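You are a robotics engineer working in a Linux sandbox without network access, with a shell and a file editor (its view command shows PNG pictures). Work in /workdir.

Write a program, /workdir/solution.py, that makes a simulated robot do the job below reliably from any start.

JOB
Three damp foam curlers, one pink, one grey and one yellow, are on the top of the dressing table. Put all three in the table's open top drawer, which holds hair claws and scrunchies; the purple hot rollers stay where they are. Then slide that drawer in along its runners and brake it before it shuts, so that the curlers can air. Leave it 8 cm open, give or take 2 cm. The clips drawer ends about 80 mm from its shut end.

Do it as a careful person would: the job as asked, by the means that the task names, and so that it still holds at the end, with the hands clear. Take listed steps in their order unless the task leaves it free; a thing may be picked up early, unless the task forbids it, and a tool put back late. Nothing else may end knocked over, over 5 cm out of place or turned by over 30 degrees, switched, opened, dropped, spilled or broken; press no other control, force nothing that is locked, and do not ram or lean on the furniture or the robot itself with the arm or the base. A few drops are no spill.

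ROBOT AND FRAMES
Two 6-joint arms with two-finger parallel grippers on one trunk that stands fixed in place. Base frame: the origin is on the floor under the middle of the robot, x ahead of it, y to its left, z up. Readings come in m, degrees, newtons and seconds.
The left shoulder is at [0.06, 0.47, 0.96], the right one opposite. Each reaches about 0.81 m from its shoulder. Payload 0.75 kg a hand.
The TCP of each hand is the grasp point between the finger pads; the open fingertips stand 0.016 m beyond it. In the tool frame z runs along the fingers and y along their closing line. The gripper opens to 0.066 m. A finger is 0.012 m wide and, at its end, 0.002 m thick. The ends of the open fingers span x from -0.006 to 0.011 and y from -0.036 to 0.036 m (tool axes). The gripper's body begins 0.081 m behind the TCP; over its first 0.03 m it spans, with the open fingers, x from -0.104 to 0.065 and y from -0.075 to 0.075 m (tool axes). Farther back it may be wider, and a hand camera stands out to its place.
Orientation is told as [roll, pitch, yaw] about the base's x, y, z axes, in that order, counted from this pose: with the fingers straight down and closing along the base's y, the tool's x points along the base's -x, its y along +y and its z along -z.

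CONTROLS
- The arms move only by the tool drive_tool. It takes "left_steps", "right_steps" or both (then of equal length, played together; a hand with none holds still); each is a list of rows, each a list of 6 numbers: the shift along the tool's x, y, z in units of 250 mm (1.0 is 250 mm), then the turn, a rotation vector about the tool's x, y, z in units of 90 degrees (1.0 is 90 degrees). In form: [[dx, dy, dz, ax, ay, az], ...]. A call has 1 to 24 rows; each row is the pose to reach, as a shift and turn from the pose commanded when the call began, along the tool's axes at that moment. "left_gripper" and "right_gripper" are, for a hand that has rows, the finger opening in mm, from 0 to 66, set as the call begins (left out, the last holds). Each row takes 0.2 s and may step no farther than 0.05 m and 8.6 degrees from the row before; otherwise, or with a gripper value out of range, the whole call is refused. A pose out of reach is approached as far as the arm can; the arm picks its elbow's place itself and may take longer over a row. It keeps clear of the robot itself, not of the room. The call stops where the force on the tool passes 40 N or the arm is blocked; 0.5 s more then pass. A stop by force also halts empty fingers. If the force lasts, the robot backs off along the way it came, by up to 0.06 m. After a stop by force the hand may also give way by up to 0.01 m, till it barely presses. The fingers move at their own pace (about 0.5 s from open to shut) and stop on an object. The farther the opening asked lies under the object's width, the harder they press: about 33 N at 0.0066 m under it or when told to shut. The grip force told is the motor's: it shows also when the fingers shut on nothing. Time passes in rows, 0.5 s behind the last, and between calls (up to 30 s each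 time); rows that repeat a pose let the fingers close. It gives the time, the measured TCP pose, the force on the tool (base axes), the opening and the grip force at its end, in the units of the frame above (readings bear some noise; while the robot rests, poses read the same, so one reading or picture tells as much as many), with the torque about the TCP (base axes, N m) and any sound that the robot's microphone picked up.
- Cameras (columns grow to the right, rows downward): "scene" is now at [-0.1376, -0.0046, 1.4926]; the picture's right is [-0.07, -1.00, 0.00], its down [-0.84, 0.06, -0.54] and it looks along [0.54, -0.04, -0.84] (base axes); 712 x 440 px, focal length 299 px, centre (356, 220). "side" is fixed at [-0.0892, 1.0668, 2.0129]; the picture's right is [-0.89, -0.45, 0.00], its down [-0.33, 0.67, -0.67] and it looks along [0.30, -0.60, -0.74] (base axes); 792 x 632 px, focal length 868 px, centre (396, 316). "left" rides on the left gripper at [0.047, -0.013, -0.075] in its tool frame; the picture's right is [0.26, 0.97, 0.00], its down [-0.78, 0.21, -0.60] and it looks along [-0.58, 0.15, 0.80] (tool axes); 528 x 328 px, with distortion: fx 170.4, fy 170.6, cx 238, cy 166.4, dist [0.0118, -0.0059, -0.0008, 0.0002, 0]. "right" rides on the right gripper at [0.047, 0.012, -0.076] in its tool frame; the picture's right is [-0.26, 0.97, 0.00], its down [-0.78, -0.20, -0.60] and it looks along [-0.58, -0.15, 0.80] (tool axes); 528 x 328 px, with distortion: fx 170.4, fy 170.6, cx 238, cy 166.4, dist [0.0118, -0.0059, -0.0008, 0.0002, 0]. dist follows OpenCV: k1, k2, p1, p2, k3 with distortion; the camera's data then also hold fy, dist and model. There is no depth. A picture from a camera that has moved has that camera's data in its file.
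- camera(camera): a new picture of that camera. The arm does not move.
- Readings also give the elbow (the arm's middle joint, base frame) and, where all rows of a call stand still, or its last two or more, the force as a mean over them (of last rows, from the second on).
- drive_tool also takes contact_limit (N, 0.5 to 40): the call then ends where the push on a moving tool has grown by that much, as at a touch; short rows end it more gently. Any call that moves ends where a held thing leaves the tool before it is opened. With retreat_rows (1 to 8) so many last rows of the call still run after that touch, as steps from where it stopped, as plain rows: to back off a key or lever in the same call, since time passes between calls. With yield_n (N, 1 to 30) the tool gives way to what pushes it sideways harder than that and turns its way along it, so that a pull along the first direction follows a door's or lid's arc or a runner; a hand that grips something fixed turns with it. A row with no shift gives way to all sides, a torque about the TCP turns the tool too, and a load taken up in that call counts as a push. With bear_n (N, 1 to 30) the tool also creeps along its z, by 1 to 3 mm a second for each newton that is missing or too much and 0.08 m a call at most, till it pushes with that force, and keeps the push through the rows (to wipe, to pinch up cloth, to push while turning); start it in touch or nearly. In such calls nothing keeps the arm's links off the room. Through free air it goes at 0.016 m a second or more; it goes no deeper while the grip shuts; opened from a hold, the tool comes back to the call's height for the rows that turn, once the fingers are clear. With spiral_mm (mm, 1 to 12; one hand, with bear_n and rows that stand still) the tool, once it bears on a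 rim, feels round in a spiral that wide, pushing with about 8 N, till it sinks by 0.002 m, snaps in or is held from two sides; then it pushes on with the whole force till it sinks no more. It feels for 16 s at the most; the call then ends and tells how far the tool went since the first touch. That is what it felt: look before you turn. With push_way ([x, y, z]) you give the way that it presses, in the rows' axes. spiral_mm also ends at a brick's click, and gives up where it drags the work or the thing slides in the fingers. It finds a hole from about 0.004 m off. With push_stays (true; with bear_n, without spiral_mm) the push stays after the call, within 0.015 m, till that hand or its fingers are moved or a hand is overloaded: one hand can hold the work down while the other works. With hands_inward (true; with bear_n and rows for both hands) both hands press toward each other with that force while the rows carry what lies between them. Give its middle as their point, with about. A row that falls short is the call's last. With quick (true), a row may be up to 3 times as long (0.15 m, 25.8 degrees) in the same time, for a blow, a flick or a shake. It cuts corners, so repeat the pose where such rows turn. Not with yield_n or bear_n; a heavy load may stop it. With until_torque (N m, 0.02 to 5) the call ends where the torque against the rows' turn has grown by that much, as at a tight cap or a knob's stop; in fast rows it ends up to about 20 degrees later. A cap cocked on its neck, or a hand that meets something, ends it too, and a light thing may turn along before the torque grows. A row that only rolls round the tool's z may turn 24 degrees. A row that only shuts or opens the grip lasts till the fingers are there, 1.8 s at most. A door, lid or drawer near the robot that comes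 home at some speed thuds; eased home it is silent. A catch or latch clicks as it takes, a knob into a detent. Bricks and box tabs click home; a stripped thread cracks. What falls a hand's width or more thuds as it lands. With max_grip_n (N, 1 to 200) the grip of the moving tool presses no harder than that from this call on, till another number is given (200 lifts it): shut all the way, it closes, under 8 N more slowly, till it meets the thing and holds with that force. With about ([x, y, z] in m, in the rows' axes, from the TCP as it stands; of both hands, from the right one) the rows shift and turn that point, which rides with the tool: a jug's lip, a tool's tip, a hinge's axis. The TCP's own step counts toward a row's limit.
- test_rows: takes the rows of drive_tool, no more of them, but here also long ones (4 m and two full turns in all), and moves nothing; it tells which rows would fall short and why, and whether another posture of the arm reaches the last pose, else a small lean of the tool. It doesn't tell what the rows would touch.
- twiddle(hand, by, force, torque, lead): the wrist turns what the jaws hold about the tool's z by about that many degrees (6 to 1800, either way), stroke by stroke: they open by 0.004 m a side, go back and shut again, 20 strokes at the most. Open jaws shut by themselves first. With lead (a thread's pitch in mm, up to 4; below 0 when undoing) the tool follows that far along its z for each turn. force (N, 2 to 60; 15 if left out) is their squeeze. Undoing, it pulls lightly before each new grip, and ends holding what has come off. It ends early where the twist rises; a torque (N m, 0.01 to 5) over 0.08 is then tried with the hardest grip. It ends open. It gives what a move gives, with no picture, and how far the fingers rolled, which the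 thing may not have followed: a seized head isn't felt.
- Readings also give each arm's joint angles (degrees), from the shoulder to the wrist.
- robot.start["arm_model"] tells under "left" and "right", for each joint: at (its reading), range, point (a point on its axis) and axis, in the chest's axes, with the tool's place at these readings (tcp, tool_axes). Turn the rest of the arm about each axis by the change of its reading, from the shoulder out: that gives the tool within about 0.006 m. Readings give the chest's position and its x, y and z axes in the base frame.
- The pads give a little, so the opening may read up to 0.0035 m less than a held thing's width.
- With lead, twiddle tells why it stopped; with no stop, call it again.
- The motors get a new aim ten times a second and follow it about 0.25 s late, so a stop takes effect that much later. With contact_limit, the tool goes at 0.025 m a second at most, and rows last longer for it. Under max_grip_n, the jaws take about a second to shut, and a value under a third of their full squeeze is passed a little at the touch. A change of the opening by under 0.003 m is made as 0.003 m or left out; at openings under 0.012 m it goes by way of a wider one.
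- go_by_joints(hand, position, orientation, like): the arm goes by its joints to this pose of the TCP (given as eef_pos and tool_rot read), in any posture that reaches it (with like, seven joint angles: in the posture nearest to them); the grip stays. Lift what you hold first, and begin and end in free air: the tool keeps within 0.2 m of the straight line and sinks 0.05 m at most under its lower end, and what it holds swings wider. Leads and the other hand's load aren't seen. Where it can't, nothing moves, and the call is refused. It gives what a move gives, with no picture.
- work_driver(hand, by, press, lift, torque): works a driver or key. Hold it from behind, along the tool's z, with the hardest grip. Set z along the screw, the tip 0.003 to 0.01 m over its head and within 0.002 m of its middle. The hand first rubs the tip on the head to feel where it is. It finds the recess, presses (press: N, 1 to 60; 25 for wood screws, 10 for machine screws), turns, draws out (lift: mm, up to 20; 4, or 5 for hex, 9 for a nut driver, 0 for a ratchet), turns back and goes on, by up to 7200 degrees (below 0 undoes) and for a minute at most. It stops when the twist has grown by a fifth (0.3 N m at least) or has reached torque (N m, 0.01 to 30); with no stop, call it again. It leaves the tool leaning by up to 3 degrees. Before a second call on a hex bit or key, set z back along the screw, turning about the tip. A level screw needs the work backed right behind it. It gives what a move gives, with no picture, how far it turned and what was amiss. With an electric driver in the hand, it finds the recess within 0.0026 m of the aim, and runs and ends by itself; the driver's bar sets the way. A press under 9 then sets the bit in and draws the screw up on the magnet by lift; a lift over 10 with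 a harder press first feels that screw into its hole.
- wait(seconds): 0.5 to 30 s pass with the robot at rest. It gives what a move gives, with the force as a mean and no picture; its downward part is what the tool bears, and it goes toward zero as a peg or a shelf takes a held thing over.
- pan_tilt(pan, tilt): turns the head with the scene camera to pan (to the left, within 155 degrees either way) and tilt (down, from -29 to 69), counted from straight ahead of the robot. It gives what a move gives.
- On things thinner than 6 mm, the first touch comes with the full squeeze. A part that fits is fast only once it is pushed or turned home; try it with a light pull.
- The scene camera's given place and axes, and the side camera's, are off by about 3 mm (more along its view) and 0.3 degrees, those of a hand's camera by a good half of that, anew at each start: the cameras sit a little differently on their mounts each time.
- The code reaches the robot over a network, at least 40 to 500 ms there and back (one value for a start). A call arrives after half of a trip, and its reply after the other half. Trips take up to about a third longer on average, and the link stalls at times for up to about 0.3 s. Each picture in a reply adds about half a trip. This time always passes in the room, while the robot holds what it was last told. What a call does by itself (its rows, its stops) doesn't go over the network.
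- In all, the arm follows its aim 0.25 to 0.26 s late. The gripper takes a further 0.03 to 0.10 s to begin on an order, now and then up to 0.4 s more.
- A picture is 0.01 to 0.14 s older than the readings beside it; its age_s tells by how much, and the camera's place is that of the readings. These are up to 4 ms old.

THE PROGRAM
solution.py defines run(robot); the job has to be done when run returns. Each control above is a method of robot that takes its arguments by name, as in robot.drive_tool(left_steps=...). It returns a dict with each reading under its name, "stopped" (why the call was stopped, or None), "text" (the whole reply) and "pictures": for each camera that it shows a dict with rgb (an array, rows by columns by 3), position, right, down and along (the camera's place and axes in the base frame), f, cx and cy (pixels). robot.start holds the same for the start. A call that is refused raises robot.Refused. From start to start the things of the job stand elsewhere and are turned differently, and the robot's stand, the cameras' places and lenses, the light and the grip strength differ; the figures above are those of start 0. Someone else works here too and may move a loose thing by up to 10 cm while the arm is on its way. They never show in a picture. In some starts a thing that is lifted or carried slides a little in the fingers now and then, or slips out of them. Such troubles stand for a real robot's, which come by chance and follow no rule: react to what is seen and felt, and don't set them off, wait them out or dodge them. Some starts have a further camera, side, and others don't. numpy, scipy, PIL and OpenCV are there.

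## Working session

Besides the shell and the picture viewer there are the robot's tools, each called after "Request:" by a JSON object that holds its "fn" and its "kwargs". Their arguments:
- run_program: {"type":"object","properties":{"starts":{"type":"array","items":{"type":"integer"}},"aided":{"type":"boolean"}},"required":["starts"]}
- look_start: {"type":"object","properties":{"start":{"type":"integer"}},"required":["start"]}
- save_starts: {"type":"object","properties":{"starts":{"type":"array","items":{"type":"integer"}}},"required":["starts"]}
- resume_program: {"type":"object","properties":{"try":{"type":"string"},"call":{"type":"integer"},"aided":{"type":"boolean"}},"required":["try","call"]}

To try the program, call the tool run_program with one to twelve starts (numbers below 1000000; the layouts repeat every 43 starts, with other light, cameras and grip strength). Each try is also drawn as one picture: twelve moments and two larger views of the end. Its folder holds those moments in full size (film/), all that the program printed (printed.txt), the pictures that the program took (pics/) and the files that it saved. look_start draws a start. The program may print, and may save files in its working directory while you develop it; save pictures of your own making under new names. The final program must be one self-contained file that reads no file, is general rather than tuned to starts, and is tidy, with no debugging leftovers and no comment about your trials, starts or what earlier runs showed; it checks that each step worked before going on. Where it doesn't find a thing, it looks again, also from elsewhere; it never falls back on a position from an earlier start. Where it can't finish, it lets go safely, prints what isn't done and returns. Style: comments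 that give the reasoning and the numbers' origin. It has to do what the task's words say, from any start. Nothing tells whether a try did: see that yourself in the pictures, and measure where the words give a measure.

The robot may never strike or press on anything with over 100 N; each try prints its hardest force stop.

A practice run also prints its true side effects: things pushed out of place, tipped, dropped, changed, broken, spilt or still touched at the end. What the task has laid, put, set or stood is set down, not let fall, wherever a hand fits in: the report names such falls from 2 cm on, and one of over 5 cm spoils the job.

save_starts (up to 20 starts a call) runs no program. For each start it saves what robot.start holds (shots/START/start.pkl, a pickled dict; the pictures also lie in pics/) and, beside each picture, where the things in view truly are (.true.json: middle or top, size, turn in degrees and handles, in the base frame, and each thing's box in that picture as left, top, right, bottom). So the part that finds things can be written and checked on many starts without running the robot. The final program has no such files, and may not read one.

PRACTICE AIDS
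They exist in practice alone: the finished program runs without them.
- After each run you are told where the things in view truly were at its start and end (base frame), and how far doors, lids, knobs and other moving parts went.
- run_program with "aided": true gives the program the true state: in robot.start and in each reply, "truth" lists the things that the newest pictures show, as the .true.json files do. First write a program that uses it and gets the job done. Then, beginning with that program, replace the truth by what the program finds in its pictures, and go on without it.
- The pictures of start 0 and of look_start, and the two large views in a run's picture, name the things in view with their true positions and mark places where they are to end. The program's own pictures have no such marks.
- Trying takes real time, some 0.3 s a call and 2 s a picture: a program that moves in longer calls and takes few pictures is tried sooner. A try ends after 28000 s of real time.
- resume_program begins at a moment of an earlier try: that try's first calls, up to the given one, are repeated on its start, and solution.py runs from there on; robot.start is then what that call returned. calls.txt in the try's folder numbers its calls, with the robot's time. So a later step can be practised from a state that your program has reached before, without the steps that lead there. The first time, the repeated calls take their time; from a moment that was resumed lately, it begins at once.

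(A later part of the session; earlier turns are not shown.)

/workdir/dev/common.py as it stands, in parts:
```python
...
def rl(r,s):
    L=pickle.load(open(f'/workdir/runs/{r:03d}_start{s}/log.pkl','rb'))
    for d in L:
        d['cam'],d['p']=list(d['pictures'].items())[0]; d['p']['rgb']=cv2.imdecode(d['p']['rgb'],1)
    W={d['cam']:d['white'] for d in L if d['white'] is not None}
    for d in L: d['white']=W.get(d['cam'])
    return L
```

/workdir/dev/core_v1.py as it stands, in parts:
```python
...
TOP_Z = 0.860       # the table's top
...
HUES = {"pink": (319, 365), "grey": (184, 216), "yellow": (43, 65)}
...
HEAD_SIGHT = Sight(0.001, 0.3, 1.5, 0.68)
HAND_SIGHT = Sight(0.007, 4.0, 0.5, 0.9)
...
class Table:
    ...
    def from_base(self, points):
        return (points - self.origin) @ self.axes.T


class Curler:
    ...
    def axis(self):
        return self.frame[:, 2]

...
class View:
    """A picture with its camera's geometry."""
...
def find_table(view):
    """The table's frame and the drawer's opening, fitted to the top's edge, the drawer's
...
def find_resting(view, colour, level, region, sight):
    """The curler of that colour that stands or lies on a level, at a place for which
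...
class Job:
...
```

```bash
cd /workdir/dev && cat > h11.py <<'EOF'
# find_resting now vs. v1 on all survey and approach pictures, all colours (also the stowed ones: decoys)
from common import *; from core import *
import core_v1,sys
part=int(sys.argv[1]); R={'scene':[],'hand':[]}
class Q: pass
for f in (sorted(glob.glob('/workdir/runs/01[5-9]*/log.pkl')+glob.glob('/workdir/runs/02[02-9]*/log.pkl')))[part::2]:
    r,s=f.split('/')[3].split('_start'); L=rl(int(r),int(s)); q=Q(); q.start=L[1]; j=Job(q); j.table=find_table(View(L[1]['p'],L[1]['white'])); seq=[]
    for i,d in enumerate(L):
        if not any(k in d['tag'] for k in('<survey','<look_again','<search')): continue
        v=View(d['p'],d['white']); sight=HEAD_SIGHT if d['cam']=='scene' else HAND_SIGHT; o=''
        for c in HUES:
            a,b=find_resting(v,c,TOP_Z,j.on_top,sight),core_v1.find_resting(v,c,TOP_Z,j.on_top,sight)
            if a: o+=c[0] if a.upright else c[0].upper()
            if a and b: R['scene' if d['cam']=='scene' else 'hand'].append((a.match,b.match))
            if (a is None)!=(b is None) or a and (np.linalg.norm(a.centre-b.centre)>.004 or abs(a.axis@b.axis)<.99):
                print(f'{int(r)}:{s}:{i}',d['cam'],c,*[x and ((j.table.from_base(x.centre)*1000).round(),x.upright,round(x.match,2)) for x in(a,b)])
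        seq.append(('|' if d['cam']=='scene' else '')+(o or '-'))
    print(r,s,' '.join(seq),flush=True)
for k in R: print(k,len(R[k]),np.percentile(R[k],[0,1,10,50],axis=0).T.round(2))
EOF
export OMP_NUM_THREADS=1 OPENBLAS_NUM_THREADS=1; python3 h11.py 0 > /tmp/a0 2>&1 & python3 h11.py 1 > /tmp/a1 2>&1; wait; cat /tmp/a0 /tmp/a1 | sed 's/np\.float64//g; s/array//g; s/np\.//g'
```

```text
015 45 |pgy |pgy
015 48 |pgy |pg |g |g |-
015 51 |pgy |pg |g |-
015 56 |pgy |pg |p |-
015 60 |pgy |py |p |-
015 68 |pgy |gy |gy |y |-
016 45 |pgy |pg |g |-
016 67 |pgy |gy |gy |y |-
016 71 |pgy |pgy |pgy |gy |g |-
016 77 |pgy |pg |g |- - - - - - |- - - - - - |- - - - - - |- - - |- - - - - - |- - - - - - |- - - - - - |- - - - - -
017 23 |pgy pgy pgy |Pgy Pgy |Pgy Pgy |Pgy Pgy |gy gy |gY gY |g g g |g g g g |g g g g |G G G |G - - - - G
017 4 |pgy pgy |pgy gy |pgY gY |pgY Y |pgY Y |pgY Y |pgY Y |pgY Y |pgY Y |pgY Y |pgY
017 77 |pgy pgy |pgY pgY |pg pg |Pg P |g g g |-
018 23 |pgy pgy |gy gy |g g |G G |G G |- - - - - -
018 4 |pgy pgy |py py |pG pG |pG pG |p p p |-
020 100 |pgy pgy |pgy y |pg g |p p |-
020 105 |pgy pgy |pg pg |pg pg |g g |G
020 79 |pgy pgy |gy y |g g |-
020 81 |pgy Pgy |pgy pgy |py py |y y |-
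020 87 |pgy gy |pg pg |p p |-
020 93 |pgy pgy |pg pg |g g |-
022 2207 |pgy pgy |pgy gy |py py |p p |-
scene 208 [[0.71 0.85 0.91 0.94]
 [0.71 0.85 0.91 0.94]]
hand 121 [[0.9  0.93 0.95 0.97]
 [0.9  0.94 0.95 0.97]]
015 47 |pgy |pgy |py |p |-
015 49 |pgy |pgy |gy |g |-
015 54 |pgy |pg |g |-
015 59 |pgy |py |y |-
015 61 |pgy |gy |y |y |-
015 75 |pgy |gy |g |-
016 63 |pgy |py |p |-
016 69 |pgy |gy |y |y |-
016 72 |pgy |pg |g |-
016 78 |pgy |gy |g |-
017 33 |pgy pgy |Pgy Pgy |gy g |Gy G |y y y |-
017 69 |pgy pgy |Pgy Pg |gy g |Gy Gy |y y y y |-
017 9 |pgy g |pgy g |pGy pGy |pG pG |PG PG |G G G |-
018 33 |pgy pgy |Pgy Pgy |gy g |Gy G |y y y |-
019 4 |pgY pg |pY pY |p p |-
020 101 |pgy pg |gy gy |g g |-
020 107 |pgy pgy |pg g |p p |-
020 80 |pgy pg |py p |y y |-
20:86:2 left grey (([182., 286., 875.]), False_, (0.94)) (([169., 288., 888.]), True_, (0.92))
020 86 |pgy pGy |gy gy |g g |-
020 89 |pgy pgy |pg pg |g g |-
020 96 |p pgy |- gy y |- g g |-
scene 152 [[0.81 0.86 0.91 0.95]
 [0.81 0.86 0.91 0.95]]
hand 81 [[0.92 0.93 0.96 0.97]
 [0.92 0.92 0.96 0.97]]
```

```bash
cd /workdir/dev && cat build.sh && diff core_v1.py core.py; wc -l core.py
```

```text
#!/bin/bash
cd /workdir/dev; if [ "$1" = final ]; then cp core.py ../solution.py; else cat core.py dbg.py $1 > ../solution.py; fi; python3 -m py_compile ../solution.py && echo built
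351a352,359
> def without_tails(patch):
>     """The patch less all that is under a third as thick as its body, such as a brush's
>     handle behind a curler. Growing back by half more than was pared keeps square corners."""
>     depth = cv2.distanceTransform(np.uint8(patch), cv2.DIST_L2, 5)
>     pared = depth.max() / 3
>     return patch & (cv2.distanceTransform(np.uint8(depth <= pared), cv2.DIST_L2, 5) <= 1.5 * pared)
> 
> 
366c374
<                 yield patch
---
>                 yield without_tails(patch)
403,406c411,420
<     x = np.zeros(5)
<     for stray in (5.0, 1.2):  # pixels from which on a border point loses its say
<         x = least_squares(misfit, x, args=(stray,), max_nfev=25, ftol=1e-4).x
<     curler = moved(x)
---
>     def settle(x):
>         for stray in (5.0, 1.2):  # pixels from which on a border point loses its say
>             fit = least_squares(misfit, x, args=(stray,), max_nfev=25, ftol=1e-4)
>             x = fit.x
>         return fit
> 
>     # From beside the patch the fit may lean across instead of moving: begin over it, too.
>     across = (np.argwhere(patch).mean(0)[::-1] - view.project(guess.centre)) @ view.axes[:2]
>     over = np.append(across * view.pixel_size(guess.centre) @ guess.frame / doubt[:3], [0, 0])
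>     curler = moved(min(settle(np.zeros(5)), settle(over), key=lambda fit: fit.cost).x)
1321 core.py
```

```bash
cd /workdir/dev && sed -n 1,480p core.py
```

```text
"""Put three foam curlers into the dressing table's open drawer, then slide the
drawer in until it stands 8 cm open.

The head camera finds the drawer, the curlers and the free room round them. The
arms are soft and read a few degrees wrong, so each grip is aimed with that
hand's own camera. Where the arm that reaches a curler cannot reach the drawer's
free floor, it passes the curler to the other hand above the drawer.
"""
from collections import deque, namedtuple
from functools import partial
from itertools import product

import cv2
import numpy as np
from scipy.ndimage import binary_dilation, binary_fill_holes, gaussian_filter1d, map_coordinates
from scipy.optimize import least_squares
from scipy.spatial.transform import Rotation

# Sizes of the furniture and the curlers (m), measured in calibrated pictures.
TOP_Z = 0.860       # the table's top
LIP_Z = 0.835       # the lower edge of that top
FRONT_Z = 0.823     # the upper edge of the drawer's front
FRONT_THICKNESS = 0.019
SETBACK = 0.031     # shut, the front's inner face lies this far in under the top
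WALL_Z = 0.775      # the upper edge of the drawer's wooden box
WALL_HALF = 0.207   # half of that box's outer width
FLOOR_Z = 0.665     # the drawer's floor
RADIUS, LENGTH = 0.0165, 0.062

WANTED_OPENING, OPENING_TOLERANCE = 0.08, 0.02  # the task's figures

# Ranges of hue (degrees) once the marble is balanced to white. They end short of the
# hot rollers (302), the hair dryer (370) and the drawer's wood (36). Beside the warm
# marble the grey curler looks bluish.
HUES = {"pink": (319, 365), "grey": (184, 216), "yellow": (43, 65)}

# How a camera sees a curler: its errors in height (m) and tilt (degrees), its range (m) and
# the least overlap with a curler's outline. The head camera has 10 pixels across a curler
# and cannot judge height by size. A hand's camera has the arm's stated errors, but is near
# enough to tell a tube from a bottle or a spool-shaped hot roller.
Sight = namedtuple("Sight", "height tilt range match")
HEAD_SIGHT = Sight(0.001, 0.3, 1.5, 0.68)
HAND_SIGHT = Sight(0.007, 4.0, 0.5, 0.9)

# The arms, from the robot's description and its arm model (m).
SHOULDER = {"left": np.array([0.06, 0.47, 0.96]), "right": np.array([0.06, -0.47, 0.96])}
UPPER_ARM, FOREARM, HAND = 0.306, 0.300, 0.200
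LEAST_FLEX = 12     # degrees; with a straighter wrist, small moves make the forearm spin
WIDE = 0.066        # the gripper's full opening
PAD = np.array([0.002, 0.0, 0.0])  # the middle of the pads' width, from the TCP
TIP_CORNERS = np.array(list(product((-0.006, 0.011), (-0.036, 0.036), [0.016])))

# The hand as spheres (x, y, z, radius) in the tool frame, after its stated spans
# and its outline. A finger's y counts from its pad.
FINGER = np.array([[0.002, 0.001, 0.011, 0.006], [0.002, 0.003, 0.000, 0.009],
                   [0.002, 0.007, -0.018, 0.013], [0.002, 0.012, -0.040, 0.020],
                   [0.002, 0.020, -0.065, 0.025]])
BODY = np.array([[-0.005, 0.05, -0.093, 0.027], [-0.005, -0.05, -0.093, 0.027],
                 [-0.005, 0.02, -0.105, 0.033], [-0.005, -0.02, -0.105, 0.033],
                 [-0.010, 0.00, -0.145, 0.040], [0.000, 0.00, -0.190, 0.040],
                 [0.049, 0.01, -0.078, 0.017], [0.049, -0.01, -0.078, 0.017],
                 [-0.060, 0.00, -0.125, 0.020], [-0.095, 0.00, -0.110, 0.028]])
RAIL = np.array([0.0, 0.0, -0.096])  # the middle of the crossbar on which the fingers run

BRISK = 0.04        # a row's length in free air; the robot allows 0.05 m
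GRIP_N = 10         # squashes the foam by a third: a firm hold on a few grams
AJAR = 0.05         # frees a curler, or just fits round it, without sweeping its neighbours
EMPTY = 0.008       # on a curler the fingers stop about 0.02 m apart, never this close
GRIP_INSET = 0.017  # the TCP's way in from a curler's end: each hand gets one half
STAND_OFF = 0.09    # from this far back along the fingers, their camera shows a whole curler
CLEAR_Z = 0.92      # the TCP's height at which a held curler is out of the drawer's mouth
CARRY_Z = 1.02      # a carried curler then clears the things on the top (0.075 m tall)
# Leaning this far toward the robot, the gripper's body is in the middle of the
# drawer's mouth while the curler is over floor that the head camera can see. A
# curler rights itself from twice that: atan(2 RADIUS / LENGTH) is 28 degrees.
LEAN = 13
BERTH_ROOM = 0.009  # free floor round a stowed curler, for the errors of camera and arm
# The hand's swing at the drawer's front (degrees from straight down). The fingers taper
# by 11 degrees; raised by more they touch with their tips. The camera stays over the handle.
PUSH_PITCH = (15, 48)

UP = np.array([0.0, 0.0, 1.0])
TOOL_Y = np.array([0.0, 1.0, 0.0])


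class Mishap(Exception):
    """A step did not work out."""


class Stopped(Mishap):
    """The robot broke a move off."""


# ------------------------------------------------------------------ geometry

def unit(vector):
    return vector / np.linalg.norm(vector)


def within(distance, point, other):
    return np.linalg.norm(point - other) < distance


def turn(axis, degrees):
    return Rotation.from_rotvec(np.radians(degrees) * axis).as_matrix()


def heading_of(vector):
    return np.degrees(np.arctan2(vector[1], vector[0]))


def aim(heading, pitch, roll=0):
    """Tool axes (columns) for fingers raised by `pitch` from straight down toward
    `heading`. Unrolled, they close along a level line."""
    return Rotation.from_euler("ZYZ", [heading, 180 - pitch, roll], degrees=True).as_matrix()


def frame_about(axis, side):
    """Axes (columns) whose z is `axis` and whose y lies nearest to `side`."""
    z = unit(axis)
    x = unit(np.cross(side, z))
    return np.column_stack([x, np.cross(z, x), z])


def grid(*axes):
    return np.stack(np.meshgrid(*axes, indexing="ij"), -1)


class Table:
    """The table's frame: u runs from the top's front edge toward the wall, v from the
    drawer's middle to the left, and z is the base's."""

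    def __init__(self, x, y, heading, opening):
        self.origin = np.array([x, y, 0.0])
        self.heading = heading
        self.axes = turn(UP, heading).T
        self.inward, self.leftward = self.axes[:2]
        self.opening = opening

    @property
    def gap(self):
        """The clear width between the drawer's front and the top's edge."""
        return self.opening - SETBACK

    def to_base(self, uvz):
        return np.asarray(uvz) @ self.axes + self.origin

    def from_base(self, points):
        return (points - self.origin) @ self.axes.T


class Curler:
    """A tube along its frame's z. A grip squashes it to `width` along the frame's y."""

    CIRCLE = np.array([(np.cos(a), np.sin(a)) for a in np.radians(np.arange(0, 360, 12))])

    def __init__(self, colour, centre, frame, width=2 * RADIUS):
        self.colour, self.centre, self.frame, self.width = colour, centre, frame, width
        self.match = 0.0  # its overlap (0 to 1) with the patch that it was fitted to

    @property
    def axis(self):
        return self.frame[:, 2]

    @property
    def upright(self):
        return abs(self.axis[2]) > 0.7

    def into(self, position, axes):
        """The same curler in the frame of a tool with that pose."""
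        return Curler(self.colour, (self.centre - position) @ axes, axes.T @ self.frame)

    def distance(self, points):
        local = (points - self.centre) @ self.frame
        beside = np.hypot(local[:, 0], local[:, 1]) - RADIUS
        beyond = abs(local[:, 2]) - LENGTH / 2
        return np.hypot(np.maximum(beside, 0), np.maximum(beyond, 0))

    def rims(self):
        ring = self.CIRCLE * [RADIUS, self.width / 2] @ self.frame[:, :2].T
        return self.centre + np.vstack([ring + self.axis * LENGTH / 2,
                                        ring - self.axis * LENGTH / 2])

    def outline(self, view):
        points = view.project(self.rims())
        return points[cv2.convexHull(np.float32(points), returnPoints=False)[:, 0]]

    def silhouette(self, view):
        corners = np.int32(np.clip(self.outline(view), -2000, 2000) * 16)
        return cv2.fillConvexPoly(np.zeros(view.hue.shape, np.uint8), corners, 1, shift=4) > 0


# -------------------------------------------------------------------- seeing

class View:
    """A picture with its camera's geometry."""

    def __init__(self, picture, white=None):
        self.rgb = cv2.GaussianBlur(np.float32(picture["rgb"]), (0, 0), 0.8)
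        self.origin = np.array(picture["position"], float)
        self.axes = np.array([picture[key] for key in ("right", "down", "along")], float)
        self.focal = np.array([picture["f"], picture.get("fy", picture["f"])])
        # The given centre counts from the first pixel's corner, arrays from its middle.
        self.middle = np.array([picture["cx"], picture["cy"]]) - 0.5
        self.dist = picture.get("dist", np.zeros(5))
        self.balance(self.guess_white() if white is None else white)

    def guess_white(self):
        """The room is warm in colour, so the pixels with most blue are its white ones."""
        pixels = self.rgb[::3, ::3].reshape(-1, 3)
        return np.median(pixels[pixels[:, 2] >= np.percentile(pixels[:, 2], 88)], 0)

    def marble_white(self, table):
        """The colour of the lit half of the top, or None if little of it shows."""
        points = grid(np.arange(0.02, 0.35, 0.01), np.arange(-0.4, 0.6, 0.01), [TOP_Z])
        points = table.to_base(points.reshape(-1, 3))
        colours = np.column_stack([self.sample(self.rgb[..., k], points) for k in range(3)])
        colours = colours[colours[:, 2] > 60]  # the black arms and fingers are darker
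        if len(colours) < 200:
            return None
        return np.median(colours[colours[:, 2] >= np.median(colours[:, 2])], 0)

    def balance(self, white):
        colour = np.float32(self.rgb / white)
        self.blue = colour[..., 2]  # the channel in which wood and white differ most
        self.hue, self.saturation, self.value = cv2.split(cv2.cvtColor(colour, cv2.COLOR_RGB2HSV))
        self.chroma = self.saturation * self.value

    def pixel_size(self, points):
        return np.maximum((points - self.origin) @ self.axes[2], 1e-3) / self.focal[0]

    def project(self, points):
        local = (points - self.origin) @ self.axes.T
        x, y = np.moveaxis(local[..., :2] / np.maximum(local[..., 2:], 1e-3), -1, 0)
        k1, k2, p1, p2, k3 = self.dist
        r2 = np.minimum(x * x + y * y, 4.0)  # the lens model holds only inside the picture
        gain = 1 + k1 * r2 + k2 * r2 ** 2 + k3 * r2 ** 3 + 2 * (p1 * y + p2 * x) * (r2 < 4)
        return self.middle + self.focal * np.stack([x * gain + p2 * r2, y * gain + p1 * r2], -1)

    def shows(self, points):
        pixels = self.project(points)
        return np.all((pixels > 0) & (pixels < self.hue.shape[::-1]))

    def on_level(self, pixels, z):
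        """Where the pixels' rays meet a level, leaving out the lens's slight distortion."""
        rays = (pixels - self.middle) / self.focal @ self.axes[:2] + self.axes[2]
        return self.origin + rays * (z - self.origin[2]) / np.minimum(rays[..., 2:], -1e-3)

    def all_on_level(self, z):
        return self.on_level(np.moveaxis(np.indices(self.hue.shape)[::-1], 0, -1), z)

    def sample(self, image, points, outside=0.0):
        """The values of a one-channel image where the given points show in it."""
        pixels = self.project(points)
        return map_coordinates(np.float32(image), [pixels[..., 1], pixels[..., 0]],
                               order=1, cval=outside)

    def foam(self, colour, stretch=0.0):
        """Pixels of a curler's colour, its range of hue stretched downward by a share.
        Foam has a saturation of 0.25 or more, marble and paint under 0.08; the limit on
        chroma keeps the grain of black things out. The lit rim is paler, and counts
        where it borders on the full colour."""
        low, high = HUES[colour]
        low -= stretch * (high - low)
        off = abs((self.hue - (low + high) / 2 + 180) % 360 - 180) - (high - low) / 2
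        full = (off < 0) & (self.saturation > 0.16) & (self.chroma > 0.05)
        pale = (off < 10) & (abs(self.saturation - 0.14) < 0.06) & (self.value > 0.6)
        return binary_dilation(full, iterations=2, mask=full | pale)

    def wood(self):
        """0 to 1: how much a pixel is like the drawer's wood (saturation 0.35 to 0.5)."""
        return np.clip((self.saturation - 0.1) / 0.2, 0, 1) * (abs(self.hue - 36) < 16)


def edge_offsets(view, image, points, across, reach):
    """For each point, the offset along `across` at which the image rises most steeply,
    and that slope as a rise over 8 mm."""
    steps = np.arange(-reach, reach, 0.0005)
    profiles = view.sample(image, points[:, None] + steps[:, None] * across, np.nan)
    rise = 16 * np.nan_to_num(gaussian_filter1d(profiles, 4, axis=1, order=1))
    return steps[rise.argmax(1)], rise.max(1)


def rough_table(view):
    """Search plan views for the open drawer: a wooden strip of the drawer's width
    between two white ones, the drawer's front and the table's top."""
    cell = 0.006
    steps = np.arange(-0.66, 0.66, cell)  # round a point 0.5 m ahead: all that the arms reach
    plan = grid(steps, steps, [(LIP_Z + FRONT_Z) / 2])[:, :, 0]
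    images = view.wood(), np.clip(view.blue / 0.8, 0, 1) * (view.saturation < 0.18)
    half = int(0.18 / cell)  # the box lies lower than this level, so it shows narrower
    best_score, best = 0.3, None  # a drawer in full view scores about 0.75
    for heading in range(-60, 61, 3):
        frame = Table(0.5, 0.0, heading, 0.0)
        wood, pale = (view.sample(image, frame.to_base(plan)) for image in images)
        # At the strip's right end the wood gives way to the white cabinet.
        end = np.roll(wood, half - 2, 1) * np.roll(1 - wood, half + 3, 1)
        wood, pale = (cv2.blur(image, (2 * half + 1, 3)) for image in (wood, pale))
        near = np.roll(pale, 2, 0) * np.roll(wood, -2, 0)
        far = np.roll(pale, -2, 0) * np.roll(wood, 2, 0)
        total = np.cumsum(wood * end, 0)
        for gap in range(12, 60):  # from 0.07 m to the end of the runners
            score = np.sqrt(abs(near[:-gap] * far[gap:])) * (total[gap:] - total[:-gap]) / gap
            if score.max() > best_score:
                i, j = np.unravel_index(score.argmax(), score.shape)
                x, y, _ = frame.to_base([steps[i + gap], steps[j], 0])
                best_score, best = score.max(), Table(x, y, heading, gap * cell + SETBACK)
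    return best


def find_table(view):
    """The table's frame and the drawer's opening, fitted to the top's edge, the drawer's
    front and its right wall; None if they do not show."""
    table = rough_table(view)
    if table is None:
        return None
    along = np.linspace(-0.18, 0.18, 37)
    for reach in (0.024, 0.012):
        wall = grid(np.linspace(0.055 - table.gap, 0.01, 15), [-WALL_HALF], [WALL_Z])
        edges = [  # points, the way across the edge, the image, whether it moves with the drawer
            (grid([0], along, [LIP_Z]), (1, 0), view.blue, 0),
            (grid([-table.gap], along, [FRONT_Z]), (-1, 0), view.blue, 1),
            (wall, (0, 1), view.wood(), 0)]
        rows, offsets = [], []
        for points, (du, dv), image, moves in edges:
            points = points.reshape(-1, 3)
            offset, rise = edge_offsets(view, image, table.to_base(points),
                                        du * table.inward + dv * table.leftward, reach)
            clear = rise > 0.12
            if clear.mean() < 0.5:
                return None
            rows += [(du, dv, dv * u - du * v, moves) for u, v, _ in points[clear]]
            offsets += list(offset[clear])
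        fit = least_squares(lambda x, a, b: a @ x - b, np.zeros(4), loss="soft_l1",
                            f_scale=0.001, args=(np.array(rows), np.array(offsets)))
        x, y, _ = table.to_base([*fit.x[:2], 0])
        table = Table(x, y, table.heading + np.degrees(fit.x[2]), table.opening + fit.x[3])
    return table if np.mean(abs(fit.fun) < 0.003) > 0.7 else None  # 0.003 m is one pixel


def find_opening(view, table):
    """The opening of a drawer that stands within 0.025 m of where `table` has it; None if
    its front is hidden."""
    points = grid([-table.gap], np.linspace(-0.19, 0.19, 39), [FRONT_Z]).reshape(-1, 3)
    offset, rise = edge_offsets(view, view.blue, table.to_base(points), -table.inward, 0.028)
    # The hand hides a part and adds edges of its own: go by the largest group in line.
    in_line = (abs(offset[:, None] - offset) < 0.002) & (rise > 0.12) & (abs(offset) < 0.025)
    group = in_line[in_line.sum(1).argmax()]
    return table.opening + np.median(offset[group]) if group.mean() > 0.33 else None


def without_tails(patch):
    """The patch less all that is under a third as thick as its body, such as a brush's
    handle behind a curler. Growing back by half more than was pared keeps square corners."""
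    depth = cv2.distanceTransform(np.uint8(patch), cv2.DIST_L2, 5)
    pared = depth.max() / 3
    return patch & (cv2.distanceTransform(np.uint8(depth <= pared), cv2.DIST_L2, 5) <= 1.5 * pared)


def patches(view, colour, purity):
    """The connected patches of a curler's colour, with the tube's dark hole filled.

    Uneven light may carry one side's hue toward that of other things. So a patch also
    comes as grown into those hues, while a share of `purity` is of the proper colour.
    The fit then tells which has a curler's shape."""
    square, sure, smaller = np.ones((3, 3)), view.foam(colour), False
    for stretch in (0.0, 0.18, 0.36):
        mask = cv2.morphologyEx(np.uint8(view.foam(colour, stretch)), cv2.MORPH_CLOSE, square)
        mask = cv2.morphologyEx(np.uint8(binary_fill_holes(mask)), cv2.MORPH_OPEN, square)
        count, labels, stats, _ = cv2.connectedComponentsWithStats(mask)
        for patch in (labels == k for k in range(1, count) if stats[k, cv2.CC_STAT_AREA] >= 30):
            if sure[patch].mean() > purity and (patch & smaller).sum() < 0.98 * patch.sum():
                smaller |= patch
                yield without_tails(patch)


def outside_by(outline, points):
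    """Signed distances (pixels) of points from a convex outline."""
    sides = np.roll(outline, -1, 0) - outline
    normals = sides[:, ::-1] * [1, -1] / (np.linalg.norm(sides, axis=1, keepdims=True) + 1e-9)
    return (points @ normals.T - (outline * normals).sum(1)).max(1)


def fit_curler(view, patch, guess, doubt):
    """Move the guess till its outline lies on the patch's border. `doubt` is how far the
    guess may be off: along its x, y and z (m) and about its x and y (degrees)."""
    # Black fingers, the other curlers and the picture's frame may hide a part. A border
    # against them tells little more than that the curler reaches at least so far.
    cover = (view.value < 0.33) & (view.chroma < 0.05)
    for colour in HUES.keys() - {guess.colour}:
        cover |= view.foam(colour) & (view.chroma > 0.12)
    cover[[0, -1]] = cover[:, [0, -1]] = True
    cover &= ~patch
    border = np.vstack([np.argwhere(patch[1:] != patch[:-1]) + [0.5, 0],
                        np.argwhere(patch[:, 1:] != patch[:, :-1]) + [0, 0.5]])
    hidden = binary_dilation(cover, iterations=3)[tuple(np.int32(border).T)]
    weight = np.sqrt(40 / len(border))  # neighbours err together: count 40 free points

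    def moved(x):
        x = x * doubt
        tilt = Rotation.from_rotvec([*x[3:], 0], degrees=True).as_matrix()
        return Curler(guess.colour, guess.centre + guess.frame @ x[:3], guess.frame @ tilt,
                      guess.width)

    def misfit(x, stray):
        # Blur carries the colour about 0.7 pixels past the true outline.
        miss = outside_by(moved(x).outline(view), border[:, ::-1]) - 0.7
        miss = np.where(hidden & (miss < 0), 0.3 * miss, miss)
        return np.append(weight * miss / (1 + (miss / stray) ** 2) ** 0.42, x)

    def settle(x):
        for stray in (5.0, 1.2):  # pixels from which on a border point loses its say
            fit = least_squares(misfit, x, args=(stray,), max_nfev=25, ftol=1e-4)
            x = fit.x
        return fit

    # From beside the patch the fit may lean across instead of moving: begin over it, too.
    across = (np.argwhere(patch).mean(0)[::-1] - view.project(guess.centre)) @ view.axes[:2]
    over = np.append(across * view.pixel_size(guess.centre) @ guess.frame / doubt[:3], [0, 0])
    curler = moved(min(settle(np.zeros(5)), settle(over), key=lambda fit: fit.cost).x)
    shape = curler.silhouette(view) & ~cover
    curler.match = (shape & patch).sum() / (shape | patch).sum()
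    return curler


def hole_darkness(view, curler):
    """0 to 1: how much darker the middle of the near end is than the rim round it."""
    toward = np.sign(curler.axis @ (view.origin - curler.centre))
    end = curler.centre + curler.axis * toward * LENGTH / 2
    ring = Curler.CIRCLE @ curler.frame[:, :2].T * RADIUS
    hole, rim = (view.sample(view.value, end + ring * share).mean() for share in (0.3, 0.85))
    return np.clip(1 - hole / max(rim, 0.01), 0, 1) * view.shows(end + ring)


def find_resting(view, colour, level, region, sight):
    """The curler of that colour that stands or lies on a level, at a place for which
    `region` holds, or None."""
    best_score, best = 0.88, None  # takes a clean outline, or a fair one with the tube's hole
    for patch in patches(view, colour, purity=0.55):  # a shaded hot roller is up to half pink
        pixel = np.argwhere(patch).mean(0)[::-1]
        centre = view.on_level(pixel, level + LENGTH / 2)
        # A side view has 2 RADIUS LENGTH; an end view or a half hidden one has less, and
        # wide lenses stretch what lies near their edge.
        size = patch.sum() * view.pixel_size(centre) ** 2 / (2 * RADIUS * LENGTH)
        if not (within(sight.range, centre, view.origin) and region(centre) and 0.25 < size < 4):
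            continue
        fits = [fit_curler(view, patch, Curler(colour, centre, np.eye(3)),
                           (0.03, 0.03, sight.height, sight.tilt, sight.tilt))]
        for heading in (0, 60, 120):
            lying = Curler(colour, view.on_level(pixel, level + RADIUS),
                           frame_about(turn(UP, heading)[:, 0], UP))
            fits.append(fit_curler(view, patch, lying, (0.03, sight.height, 0.03, sight.tilt, 60)))
        for curler in fits:
            # Standing, or lying along the view, it has much the same outline: the place
            # of the hole decides, and in doubt it still stands.
            score = curler.match + 0.4 * hole_darkness(view, curler) + 0.04 * curler.upright
            if score > best_score and curler.match > sight.match:
                best_score, best = score, curler
    return best


def find_near(view, guess, doubt):
    """The curler where it shows about as guessed, or None."""
    shape = binary_dilation(guess.silhouette(view), iterations=20)
    least = 0.3 * guess.silhouette(view).sum()
    fits = [fit_curler(view, patch, guess, doubt)
            for patch in patches(view, guess.colour, purity=0.2)
            if patch.sum() > least and (patch & shape).any()]
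    return max((fit for fit in fits if fit.match > 0.75), key=lambda fit: fit.match, default=None)


class Clutter:
    """The room that is left by the things which stand on a level, from one view."""

    def __init__(self, view, taken, level):
        self.view, self.level = view, level
        taken = cv2.medianBlur(np.uint8(taken), 3)
        self.pixels = cv2.distanceTransform(1 - taken, cv2.DIST_L2, 5)

    def room(self, points):
```

```bash
cd /workdir/dev && sed -n 480,900p core.py
```

```text
    def room(self, points):
        """Things rise from the level, so a point is as free as the freest point that
        shows on the plumb line under it."""
        line = np.repeat(points[:, None], 5, 1)
        line[..., 2] = np.linspace(self.level, points[:, 2], 5).T
        return (self.view.sample(self.pixels, line, 10) * self.view.pixel_size(line)).max(1)


def top_clutter(view, table, curlers):
    """All on the top that is coloured or dark, but for the curlers, whose shape is known."""
    taken = (view.saturation > 0.14) | (view.value < 0.45)
    taken &= table.from_base(view.all_on_level(TOP_Z))[..., 0] > 0
    for curler in curlers:
        taken &= ~binary_dilation(curler.silhouette(view), iterations=3)
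    return Clutter(view, taken, TOP_Z)


def drawer_clutter(view, table):
    """All that shows through the drawer's mouth and is not its wood."""
    u = table.from_base(view.all_on_level(FRONT_Z))[..., 0]
    taken = (abs(view.hue - 35) > 9) | (view.saturation < 0.22) | (view.value < 0.15)
    return Clutter(view, taken & (u > 0.006 - table.gap) & (u < 0), FLOOR_Z)


# -------------------------------------------------------------------- moving

class Arm:
    """One arm, with the curler that it holds (in the tool frame), if any."""

    def __init__(self, robot, readings, side):
        self.robot, self.readings, self.side = robot, readings, side
        self.shoulder = SHOULDER[side]
        self.outward = np.sign(self.shoulder[1])
        self.held = None

    @property
    def position(self):
        return np.array(self.readings[self.side + "_eef_pos"])

    @property
    def axes(self):
        angles = self.readings[self.side + "_tool_rot"]
        return Rotation.from_euler("xyz", angles, degrees=True).as_matrix() @ aim(0, 0)

    @property
    def opening(self):
        return self.readings[self.side + "_opening"]

    @property
    def span(self):
        return np.linalg.norm(self.wrist(self.position, self.axes))

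    @property
    def slant(self):
        """The angle by which the held curler's free end points below the fingers' line."""
        return np.degrees(np.arctan2(self.held.axis[0], self.held.axis[2]))

    def wrist(self, position, axes):
        """The wrist's place, counted from the shoulder, for a pose of the tool."""
        return position - HAND * axes[:, 2] - self.shoulder

    def posture(self, position, axes):
        """The upper arm's rise above level and the wrist's flex (degrees) for a pose.

        Only flex downward and sideways counts. The hand gets straight above the forearm's
        line only through a straight wrist, where the forearm would have to spin at once."""
        wrist = self.wrist(position, axes)
        span = np.linalg.norm(wrist)
        rise = np.arcsin(wrist[2] / span)
        bend = np.arccos(min(span / (UPPER_ARM + FOREARM), 1))  # the two links are nearly alike
        down, aside, along = axes[:, 2] @ aim(heading_of(wrist), 90 + np.degrees(rise - bend))
        return np.degrees([rise + bend, np.arctan2(np.hypot(max(down, 0), aside), along)])

    def spare_reach(self, position, axes):
        """How much farther out the wrist could be; negative if the pose is not to be had."""
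        wrist = self.wrist(position, axes)
        # A wholly straight arm could not correct itself.
        spare = UPPER_ARM + FOREARM - 0.01 - np.linalg.norm(wrist)
        # The joints' ranges end with the upper arm 9 degrees above level and the flex at 126.
        rise, flex = self.posture(position, axes)
        if spare < 0 or np.hypot(*wrist[:2]) < 0.06 or rise < 12 or flex > 120:
            return -1.0
        return min(spare, 0.001 * (flex - LEAST_FLEX))  # a degree counts as 0.001 m

    def raised(self, position, heading):
        """Tool axes for that place, raised toward `heading` as far as the reach asks."""
        return max((aim(heading, pitch) for pitch in range(40, 76, 5)),
                   key=lambda axes: min(self.spare_reach(position, axes), 0.02))

    def drive(self, rows, **options):
        steps = {self.side + "_steps": np.asarray(rows).tolist()}
        self.readings.update(self.robot.drive_tool(**steps, **options))
        return self.readings["stopped"]

    def twist_to(self, axes):
        return Rotation.from_matrix(self.axes.T @ axes).as_rotvec(degrees=True)

    def part_way(self, position, axes, share):
        """The pose at that share of the straight way to another."""
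        twist = Rotation.from_rotvec(share * self.twist_to(axes), degrees=True).as_matrix()
        return self.position + share * (position - self.position), self.axes @ twist

    def detour(self, position, axes):
        """A pose with the fingers dipped, to go by where the straight way would straighten
        the wrist; else None."""
        way = [self.part_way(position, axes, share) for share in np.linspace(0, 1, 21)]
        flexes = [self.posture(*pose)[1] for pose in way]
        if min(flexes) > min(1.5 * LEAST_FLEX, 0.75 * flexes[0], 0.75 * flexes[-1]):
            return None
        place, turned = way[np.argmin(flexes)]
        for dip in range(10, 61, 10):
            # The wrist rises instead of moving outward, which keeps it within reach.
            dipped = turn(unit(np.cross(UP, turned[:, 2])), dip) @ turned
            pose = place + HAND * (dipped - turned)[:, 2] * [1, 1, 0], dipped
            if self.posture(*pose)[1] > 2.5 * LEAST_FLEX:
                break
        return pose

    def rows_toward(self, position, axes, step):
        """One call's rows for a straight move, and whether they go all the way.

        They are reckoned from the measured pose but added to the commanded one, so the
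        command keeps the lead that the soft joints need."""
        twist = self.twist_to(axes)
        # Easing in and out makes the middle rows 1.3 times as long as the mean. A row may
        # turn 8.6 degrees, and a call takes 24 of them.
        needed = 1.3 * max(np.linalg.norm(position - self.position) / step,
                           np.linalg.norm(twist) / 8.3)
        calls = int(needed / 24) + 1
        time = np.linspace(0, 1, int(needed / calls) + 2)[1:]
        # A turning hand swings the wrist outward: keep the elbow from straightening on the way.
        longest = np.clip(max(self.span, np.linalg.norm(self.wrist(position, axes))), 0.58, 0.6)
        rows = []
        for share in (time - 0.3 * np.sin(2 * np.pi * time) / (2 * np.pi)) / calls:
            place, turned = self.part_way(position, axes, share)
            wrist = self.wrist(place, turned)
            way = place - self.position - unit(wrist) * max(np.linalg.norm(wrist) - longest, 0)
            rows.append([*way @ self.axes / 0.25, *share * twist / 90])
        return rows, calls == 1

    def move(self, position, axes=None, step=BRISK, insist=True):
        """Go to a pose, straight if the wrist allows it, by `step` a row at most."""
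        axes = self.axes if axes is None else axes
        if pose := self.detour(position, axes):
            self.move_straight(*pose, step, insist)
        self.move_straight(position, axes, step, insist)

    def move_straight(self, position, axes, step, insist):
        last_span = np.linalg.norm(self.wrist(position, axes))
        for _ in range(5):
            rows, all_the_way = self.rows_toward(position, axes, step)
            stopped = self.drive(rows)
            self.check_hold()
            # Friction leaves the hand up to 0.06 m and 6 degrees short.
            arrived = (within(0.08, position, self.position)
                       and np.linalg.norm(self.twist_to(axes)) < 15)
            if stopped:
                # As a nearly straight arm draws in, its friction alone can read as 40 N. It
                # is past that once the wrist is within 0.57 m, and sooner at a brisk pace.
                if not (insist and "force" in stopped and self.span > max(0.57, last_span - 0.005)):
                    raise Stopped(f"the {self.side} arm was {stopped}")
                step = BRISK
            elif all_the_way and arrived:
                return
        raise Stopped(f"the {self.side} arm does not get where it is sent")

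    def lower(self, position, axes):
        """Go down to a pose, or till the hand bears on something. Returns the height left.

        The force reading swings by 40 N where the elbow reverses, so a touch is told by
        the lag instead. The soft arm presses by about 0.5 N for each mm of it."""
        lag = 0.0
        while (rest := self.position[2] - position[2]) > 0.004 and lag < 0.018:
            goal = position + max(rest - 0.022 + lag / 1.2, 0) * UP
            try:
                self.move(goal, axes, step=0.008, insist=False)
            except Stopped:
                break
            lag = max(lag + self.position[2] - goal[2], 0)
        return self.position[2] - position[2]

    def set_fingers(self, opening, rows=1):
        self.drive(np.zeros((rows, 6)), max_grip_n=GRIP_N,
                   **{self.side + "_gripper": round(1000 * opening)})

    def grip(self, curler):
        """Shut the fingers on a curler; its axis is to point to the end that stays free."""
        self.set_fingers(0, rows=8)  # the foam goes on yielding for a second
        held = curler.into(self.position, self.axes)
        flat = [1, 0, 1]  # the pads bring it into their middle plane
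        self.held = Curler(held.colour, held.centre * flat, frame_about(held.axis * flat, TOOL_Y))
        self.check_hold()

    def release(self, opening=WIDE):
        self.held = None
        self.set_fingers(opening)

    def check_hold(self):
        if self.held and self.opening < EMPTY:
            colour, self.held = self.held.colour, None
            raise Mishap(f"the {colour} curler is not in the {self.side} hand")

    def still_holds(self):
        """Shut the fingers anew and tell whether there is a curler between them."""
        if self.held:
            self.set_fingers(0, rows=4)
            if self.opening < EMPTY:
                self.held = None
        return self.held is not None

    def load(self):
        """The held curler in the base frame. The pads give by about 0.002 m."""
        return Curler(self.held.colour, self.position + self.axes @ self.held.centre,
                      self.axes @ self.held.frame, self.opening + 0.002)

    def rise(self):
        """Go straight up out of the drawer, or from among the things on the top."""
        if self.position[2] < CLEAR_Z - 0.01:
            self.move(np.append(self.position[:2], max(CLEAR_Z, self.position[2] + 0.06)))

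    def park(self):
        """Draw the hand in, high beside its shoulder, where it hides nothing of the work."""
        place = self.shoulder + [0.2, 0.13 * self.outward, 0.17]
        if not within(0.03, place, self.position):
            self.rise()
            self.move(place, aim(0, 0))
        if self.readings[self.side + "_joint angles"][5] < 0:
            # The wrist has folded over backward, and straight moves would keep it so.
            self.readings.update(self.robot.go_by_joints(
                hand=self.side, position=place.tolist(), orientation=[0, 0, 0],
                like=[0, 0, 0, 90, 0, 90, 0]))


# ------------------------------------------------------------------ planning

Grasp = namedtuple("Grasp", "arm curler axes opening score")
Berth = namedtuple("Berth", "position axes tilt score")


def grip_point(curler, axes):
    """The TCP's place for a grip on the half that the curler's axis points away from."""
    return curler.centre - curler.axis * (LENGTH / 2 - GRIP_INSET) - axes @ PAD


def pointing_from(curler, axes):
    """The same curler, with its axis pointing away from a hand that has those axes."""
    flip = 1 if curler.axis @ axes[:, 2] > 0 else -1
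    return Curler(curler.colour, curler.centre, curler.frame * [flip, 1, flip], curler.width)


def shortfall(curler, axes):
    """How far the TCP has to stay above the grip point, because the open fingertips would
    else meet the table beside a lying curler."""
    return 0 if curler.upright else max(-(TIP_CORNERS @ axes[2]).min() - RADIUS + 0.002, 0)


def pick_point(curler, axes):
    return grip_point(pointing_from(curler, axes), axes) + shortfall(curler, axes) * UP


def hand_spheres(position, axes, opening):
    finger = FINGER + [0, opening / 2, 0, 0]
    spheres = np.vstack([finger, finger * [1, -1, 1, 1], BODY])
    return position + spheres[:, :3] @ axes.T, spheres[:, 3]


def room_round(centres, radii, curlers, clutter):
    """The least gap between some spheres and the things near them."""
    gaps = [clutter.room(centres)] + [curler.distance(centres) for curler in curlers]
    return (np.min(gaps, 0) - radii).min()


def grasp_choices(arm, curler):
    """Tool axes that take the curler by its sides, each with a cost in m of clearance.

    The hand comes from the robot's side and is always raised a little. That keeps its
    bracket from hanging over what stands behind the curlers, and adds to the reach."""
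    radial = heading_of(curler.centre - arm.shoulder)
    if curler.upright:
        for swing, pitch in product(range(-45, 46, 15), range(25, 71, 5)):
            yield aim(radial + swing, pitch), 1e-4 * (abs(swing) + abs(pitch - 30))
        return
    for end, skew, pitch, lean in product((1, -1), range(-45, 46, 15), (20, 32, 45, 58),
                                          (0, -10, 10)):
        heading = heading_of(end * curler.axis) + skew  # the closing pads turn it by the skew
        if np.cos(np.radians(heading - radial)) > -0.2:
            cost = 8e-6 * skew ** 2 + 6e-4 * abs(lean) + 1e-4 * abs(pitch - 32)
            yield turn(turn(UP, heading)[:, 0], lean) @ aim(heading, pitch), cost


def hover_point(arm, point, axes):
    """Back along the fingers and up to the carrying height: within reach if `point` is."""
    hover = np.append((point - STAND_OFF * axes[:, 2])[:2], CARRY_Z)
    homeward = unit((arm.shoulder - hover) * [1, 1, 0])
    choices = (hover + back * homeward for back in np.arange(0, 0.1, 0.01))
    return next((place for place in choices if arm.spare_reach(place, axes) > 0.01), hover)


def plan_grasp(arm, curler, others, clutter):
    """The grasp within reach that keeps the hand clearest of other things, or None."""
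    best = None
    for axes, cost in grasp_choices(arm, curler):
        point = pick_point(curler, axes)
        way_in = [point - back * axes[:, 2] for back in np.linspace(0, STAND_OFF, 4)]
        spare = min(arm.spare_reach(place, axes) for place in way_in)
        if spare < 0:
            continue
        for opening in (WIDE, AJAR):
            centres, radii = map(np.concatenate, zip(*(hand_spheres(place, axes, opening)
                                                       for place in way_in)))
            room = room_round(centres, radii, others, clutter)
            into_top = min((centres[:, 2] - radii).min() - TOP_Z, 0)
            # 0.02 m covers the errors of camera and arm; more room adds nothing.
            score = (min(room, 0.02) + into_top + 0.4 * min(spare, 0.025) - cost
                     - 0.2 * (WIDE - opening))
            if best is None or score > best.score:
                best = Grasp(arm, curler, axes, opening, score)
    return best


def plan_berth(arm, holds, table, clutter, stowed):
    """Where and how the arm can set a curler on the drawer's floor, or None. `holds` lists
    the hand's possible tilts, each with the curler as it would lie in the hand.

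    The drawer's mouth is 0.18 m wide. The gripper is 0.17 m across its camera and bracket
    but 0.15 m along its rail, so it goes in with the rail across the mouth, midway."""
    heading = table.heading - 90 * arm.outward

    def floor_room(spot, along):
        spot = spot[None] + along * table.leftward
        return np.min([clutter.room(spot)]
                      + [other.distance(spot + RADIUS * UP) for other in stowed]) - RADIUS

    best = None
    for tilt, held in holds:
        slope = np.degrees(np.arccos(min(abs(aim(0, tilt)[2] @ held.axis), 1)))
        stands = slope < 20
        axes = turn(table.leftward, -LEAN) @ aim(heading, tilt)
        foot = axes @ (held.centre + stands * held.axis * LENGTH / 2)
        foot[2] = (held.rims() @ axes[2]).min()
        askew = max(min(slope, 90 - slope) - 8, 0)  # from 8 degrees it settles gently
        # The soft wrist leans some 2 degrees less than it reads: 0.004 m at the rail.
        u = -table.gap / 2 + (foot - axes @ RAIL) @ table.inward - 0.004
        for v in np.arange(-0.15, 0.151, 0.005):
            spot = table.to_base([u, v, FLOOR_Z])
            position = spot - foot
            spare = min(arm.spare_reach(np.append(position[:2], z), axes)
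                        for z in (position[2] - 0.01, WALL_Z, CLEAR_Z))
            centres, radii = hand_spheres(position, axes, WIDE)
            low = centres[:, 2] - radii < WALL_Z + 0.02
            outermost = (abs(table.from_base(centres[low])[:, 1]) + radii[low]).max()
            if spare < 0 or outermost > WALL_HALF - 0.03:
                continue
            room = min([floor_room(spot, along) for along in ([0] if stands else [-0.02, 0, 0.02])]
                       + [(other.distance(centres) - radii).min() for other in stowed])
            # Room counts most. Then fill the row tightly from the left, the curlers' side,
            # where the next one would find room too.
            score = (4 * min(room, BERTH_ROOM) + min(floor_room(spot, -0.045), BERTH_ROOM)
                     + 0.08 * v + 0.3 * min(spare, 0.02) - 4e-4 * askew - 1e-4 * abs(tilt))
            if best is None or score > best.score:
                best = Berth(position, axes, tilt, score)
    return best


def upright_hold(tilt):
    """How a hand that is raised by `tilt` holds an upright curler, in the tool frame."""
    frame = turn(TOOL_Y, tilt)
    return Curler(None, PAD + frame[:, 2] * (LENGTH / 2 - GRIP_INSET), frame)


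# ------------------------------------------------------------------- the job

class Job:
    def __init__(self, robot):
        self.robot = robot
        self.readings = dict(robot.start)
        self.arms = [Arm(robot, self.readings, side) for side in ("left", "right")]
        self.whites = {}
        self.table = self.top = self.floor = None
        self.waiting = {}  # the curlers that are seen on the top, by colour
        self.stowed = {}   # those in the drawer
        # Where each hand tries to pass the drawer's mouth, in which it has 0.012 m a side.
        self.lanes = {arm: deque([0.0, -0.012, 0.012]) for arm in self.arms}

    # ---- looking

    def look(self, camera):
        """A new view. Each camera's colour cast is taken from the marble once."""
        picture = self.robot.camera(camera=camera)["pictures"][camera]
        view = View(picture, self.whites.get(camera))
        if self.table and camera not in self.whites:
            white = view.marble_white(self.table)
            if white is not None:
                self.whites[camera] = white
                view.balance(white)
        return view

    def face(self, point):
        """Turn the head camera, which sits about at (-0.13, 0, 1.5), to a point."""
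        sight = point - [-0.13, 0.0, 1.5]
        tilt = np.degrees(np.arcsin(-unit(sight)[2]))
        self.robot.pan_tilt(pan=float(heading_of(sight)), tilt=float(min(tilt, 68)))

    def face_work(self):
        self.face(self.table.to_base([0.0, 0.15, TOP_Z]))

    def locate_table(self):
        for arm in self.arms:
            arm.park()
        for y in (0.1, 0.45, -0.3, 0.25, -0.1):
            self.face(np.array([0.5, y, TOP_Z]))
            self.table = find_table(self.look("scene"))
            if self.table:
                self.face_work()
                return
        raise Mishap("the open drawer was not found")

    def on_top(self, point):
        u, v, _ = self.table.from_base(point)
        return -0.04 < u < 0.45 and -0.3 < v < 0.9  # with a margin for the cameras' errors
```

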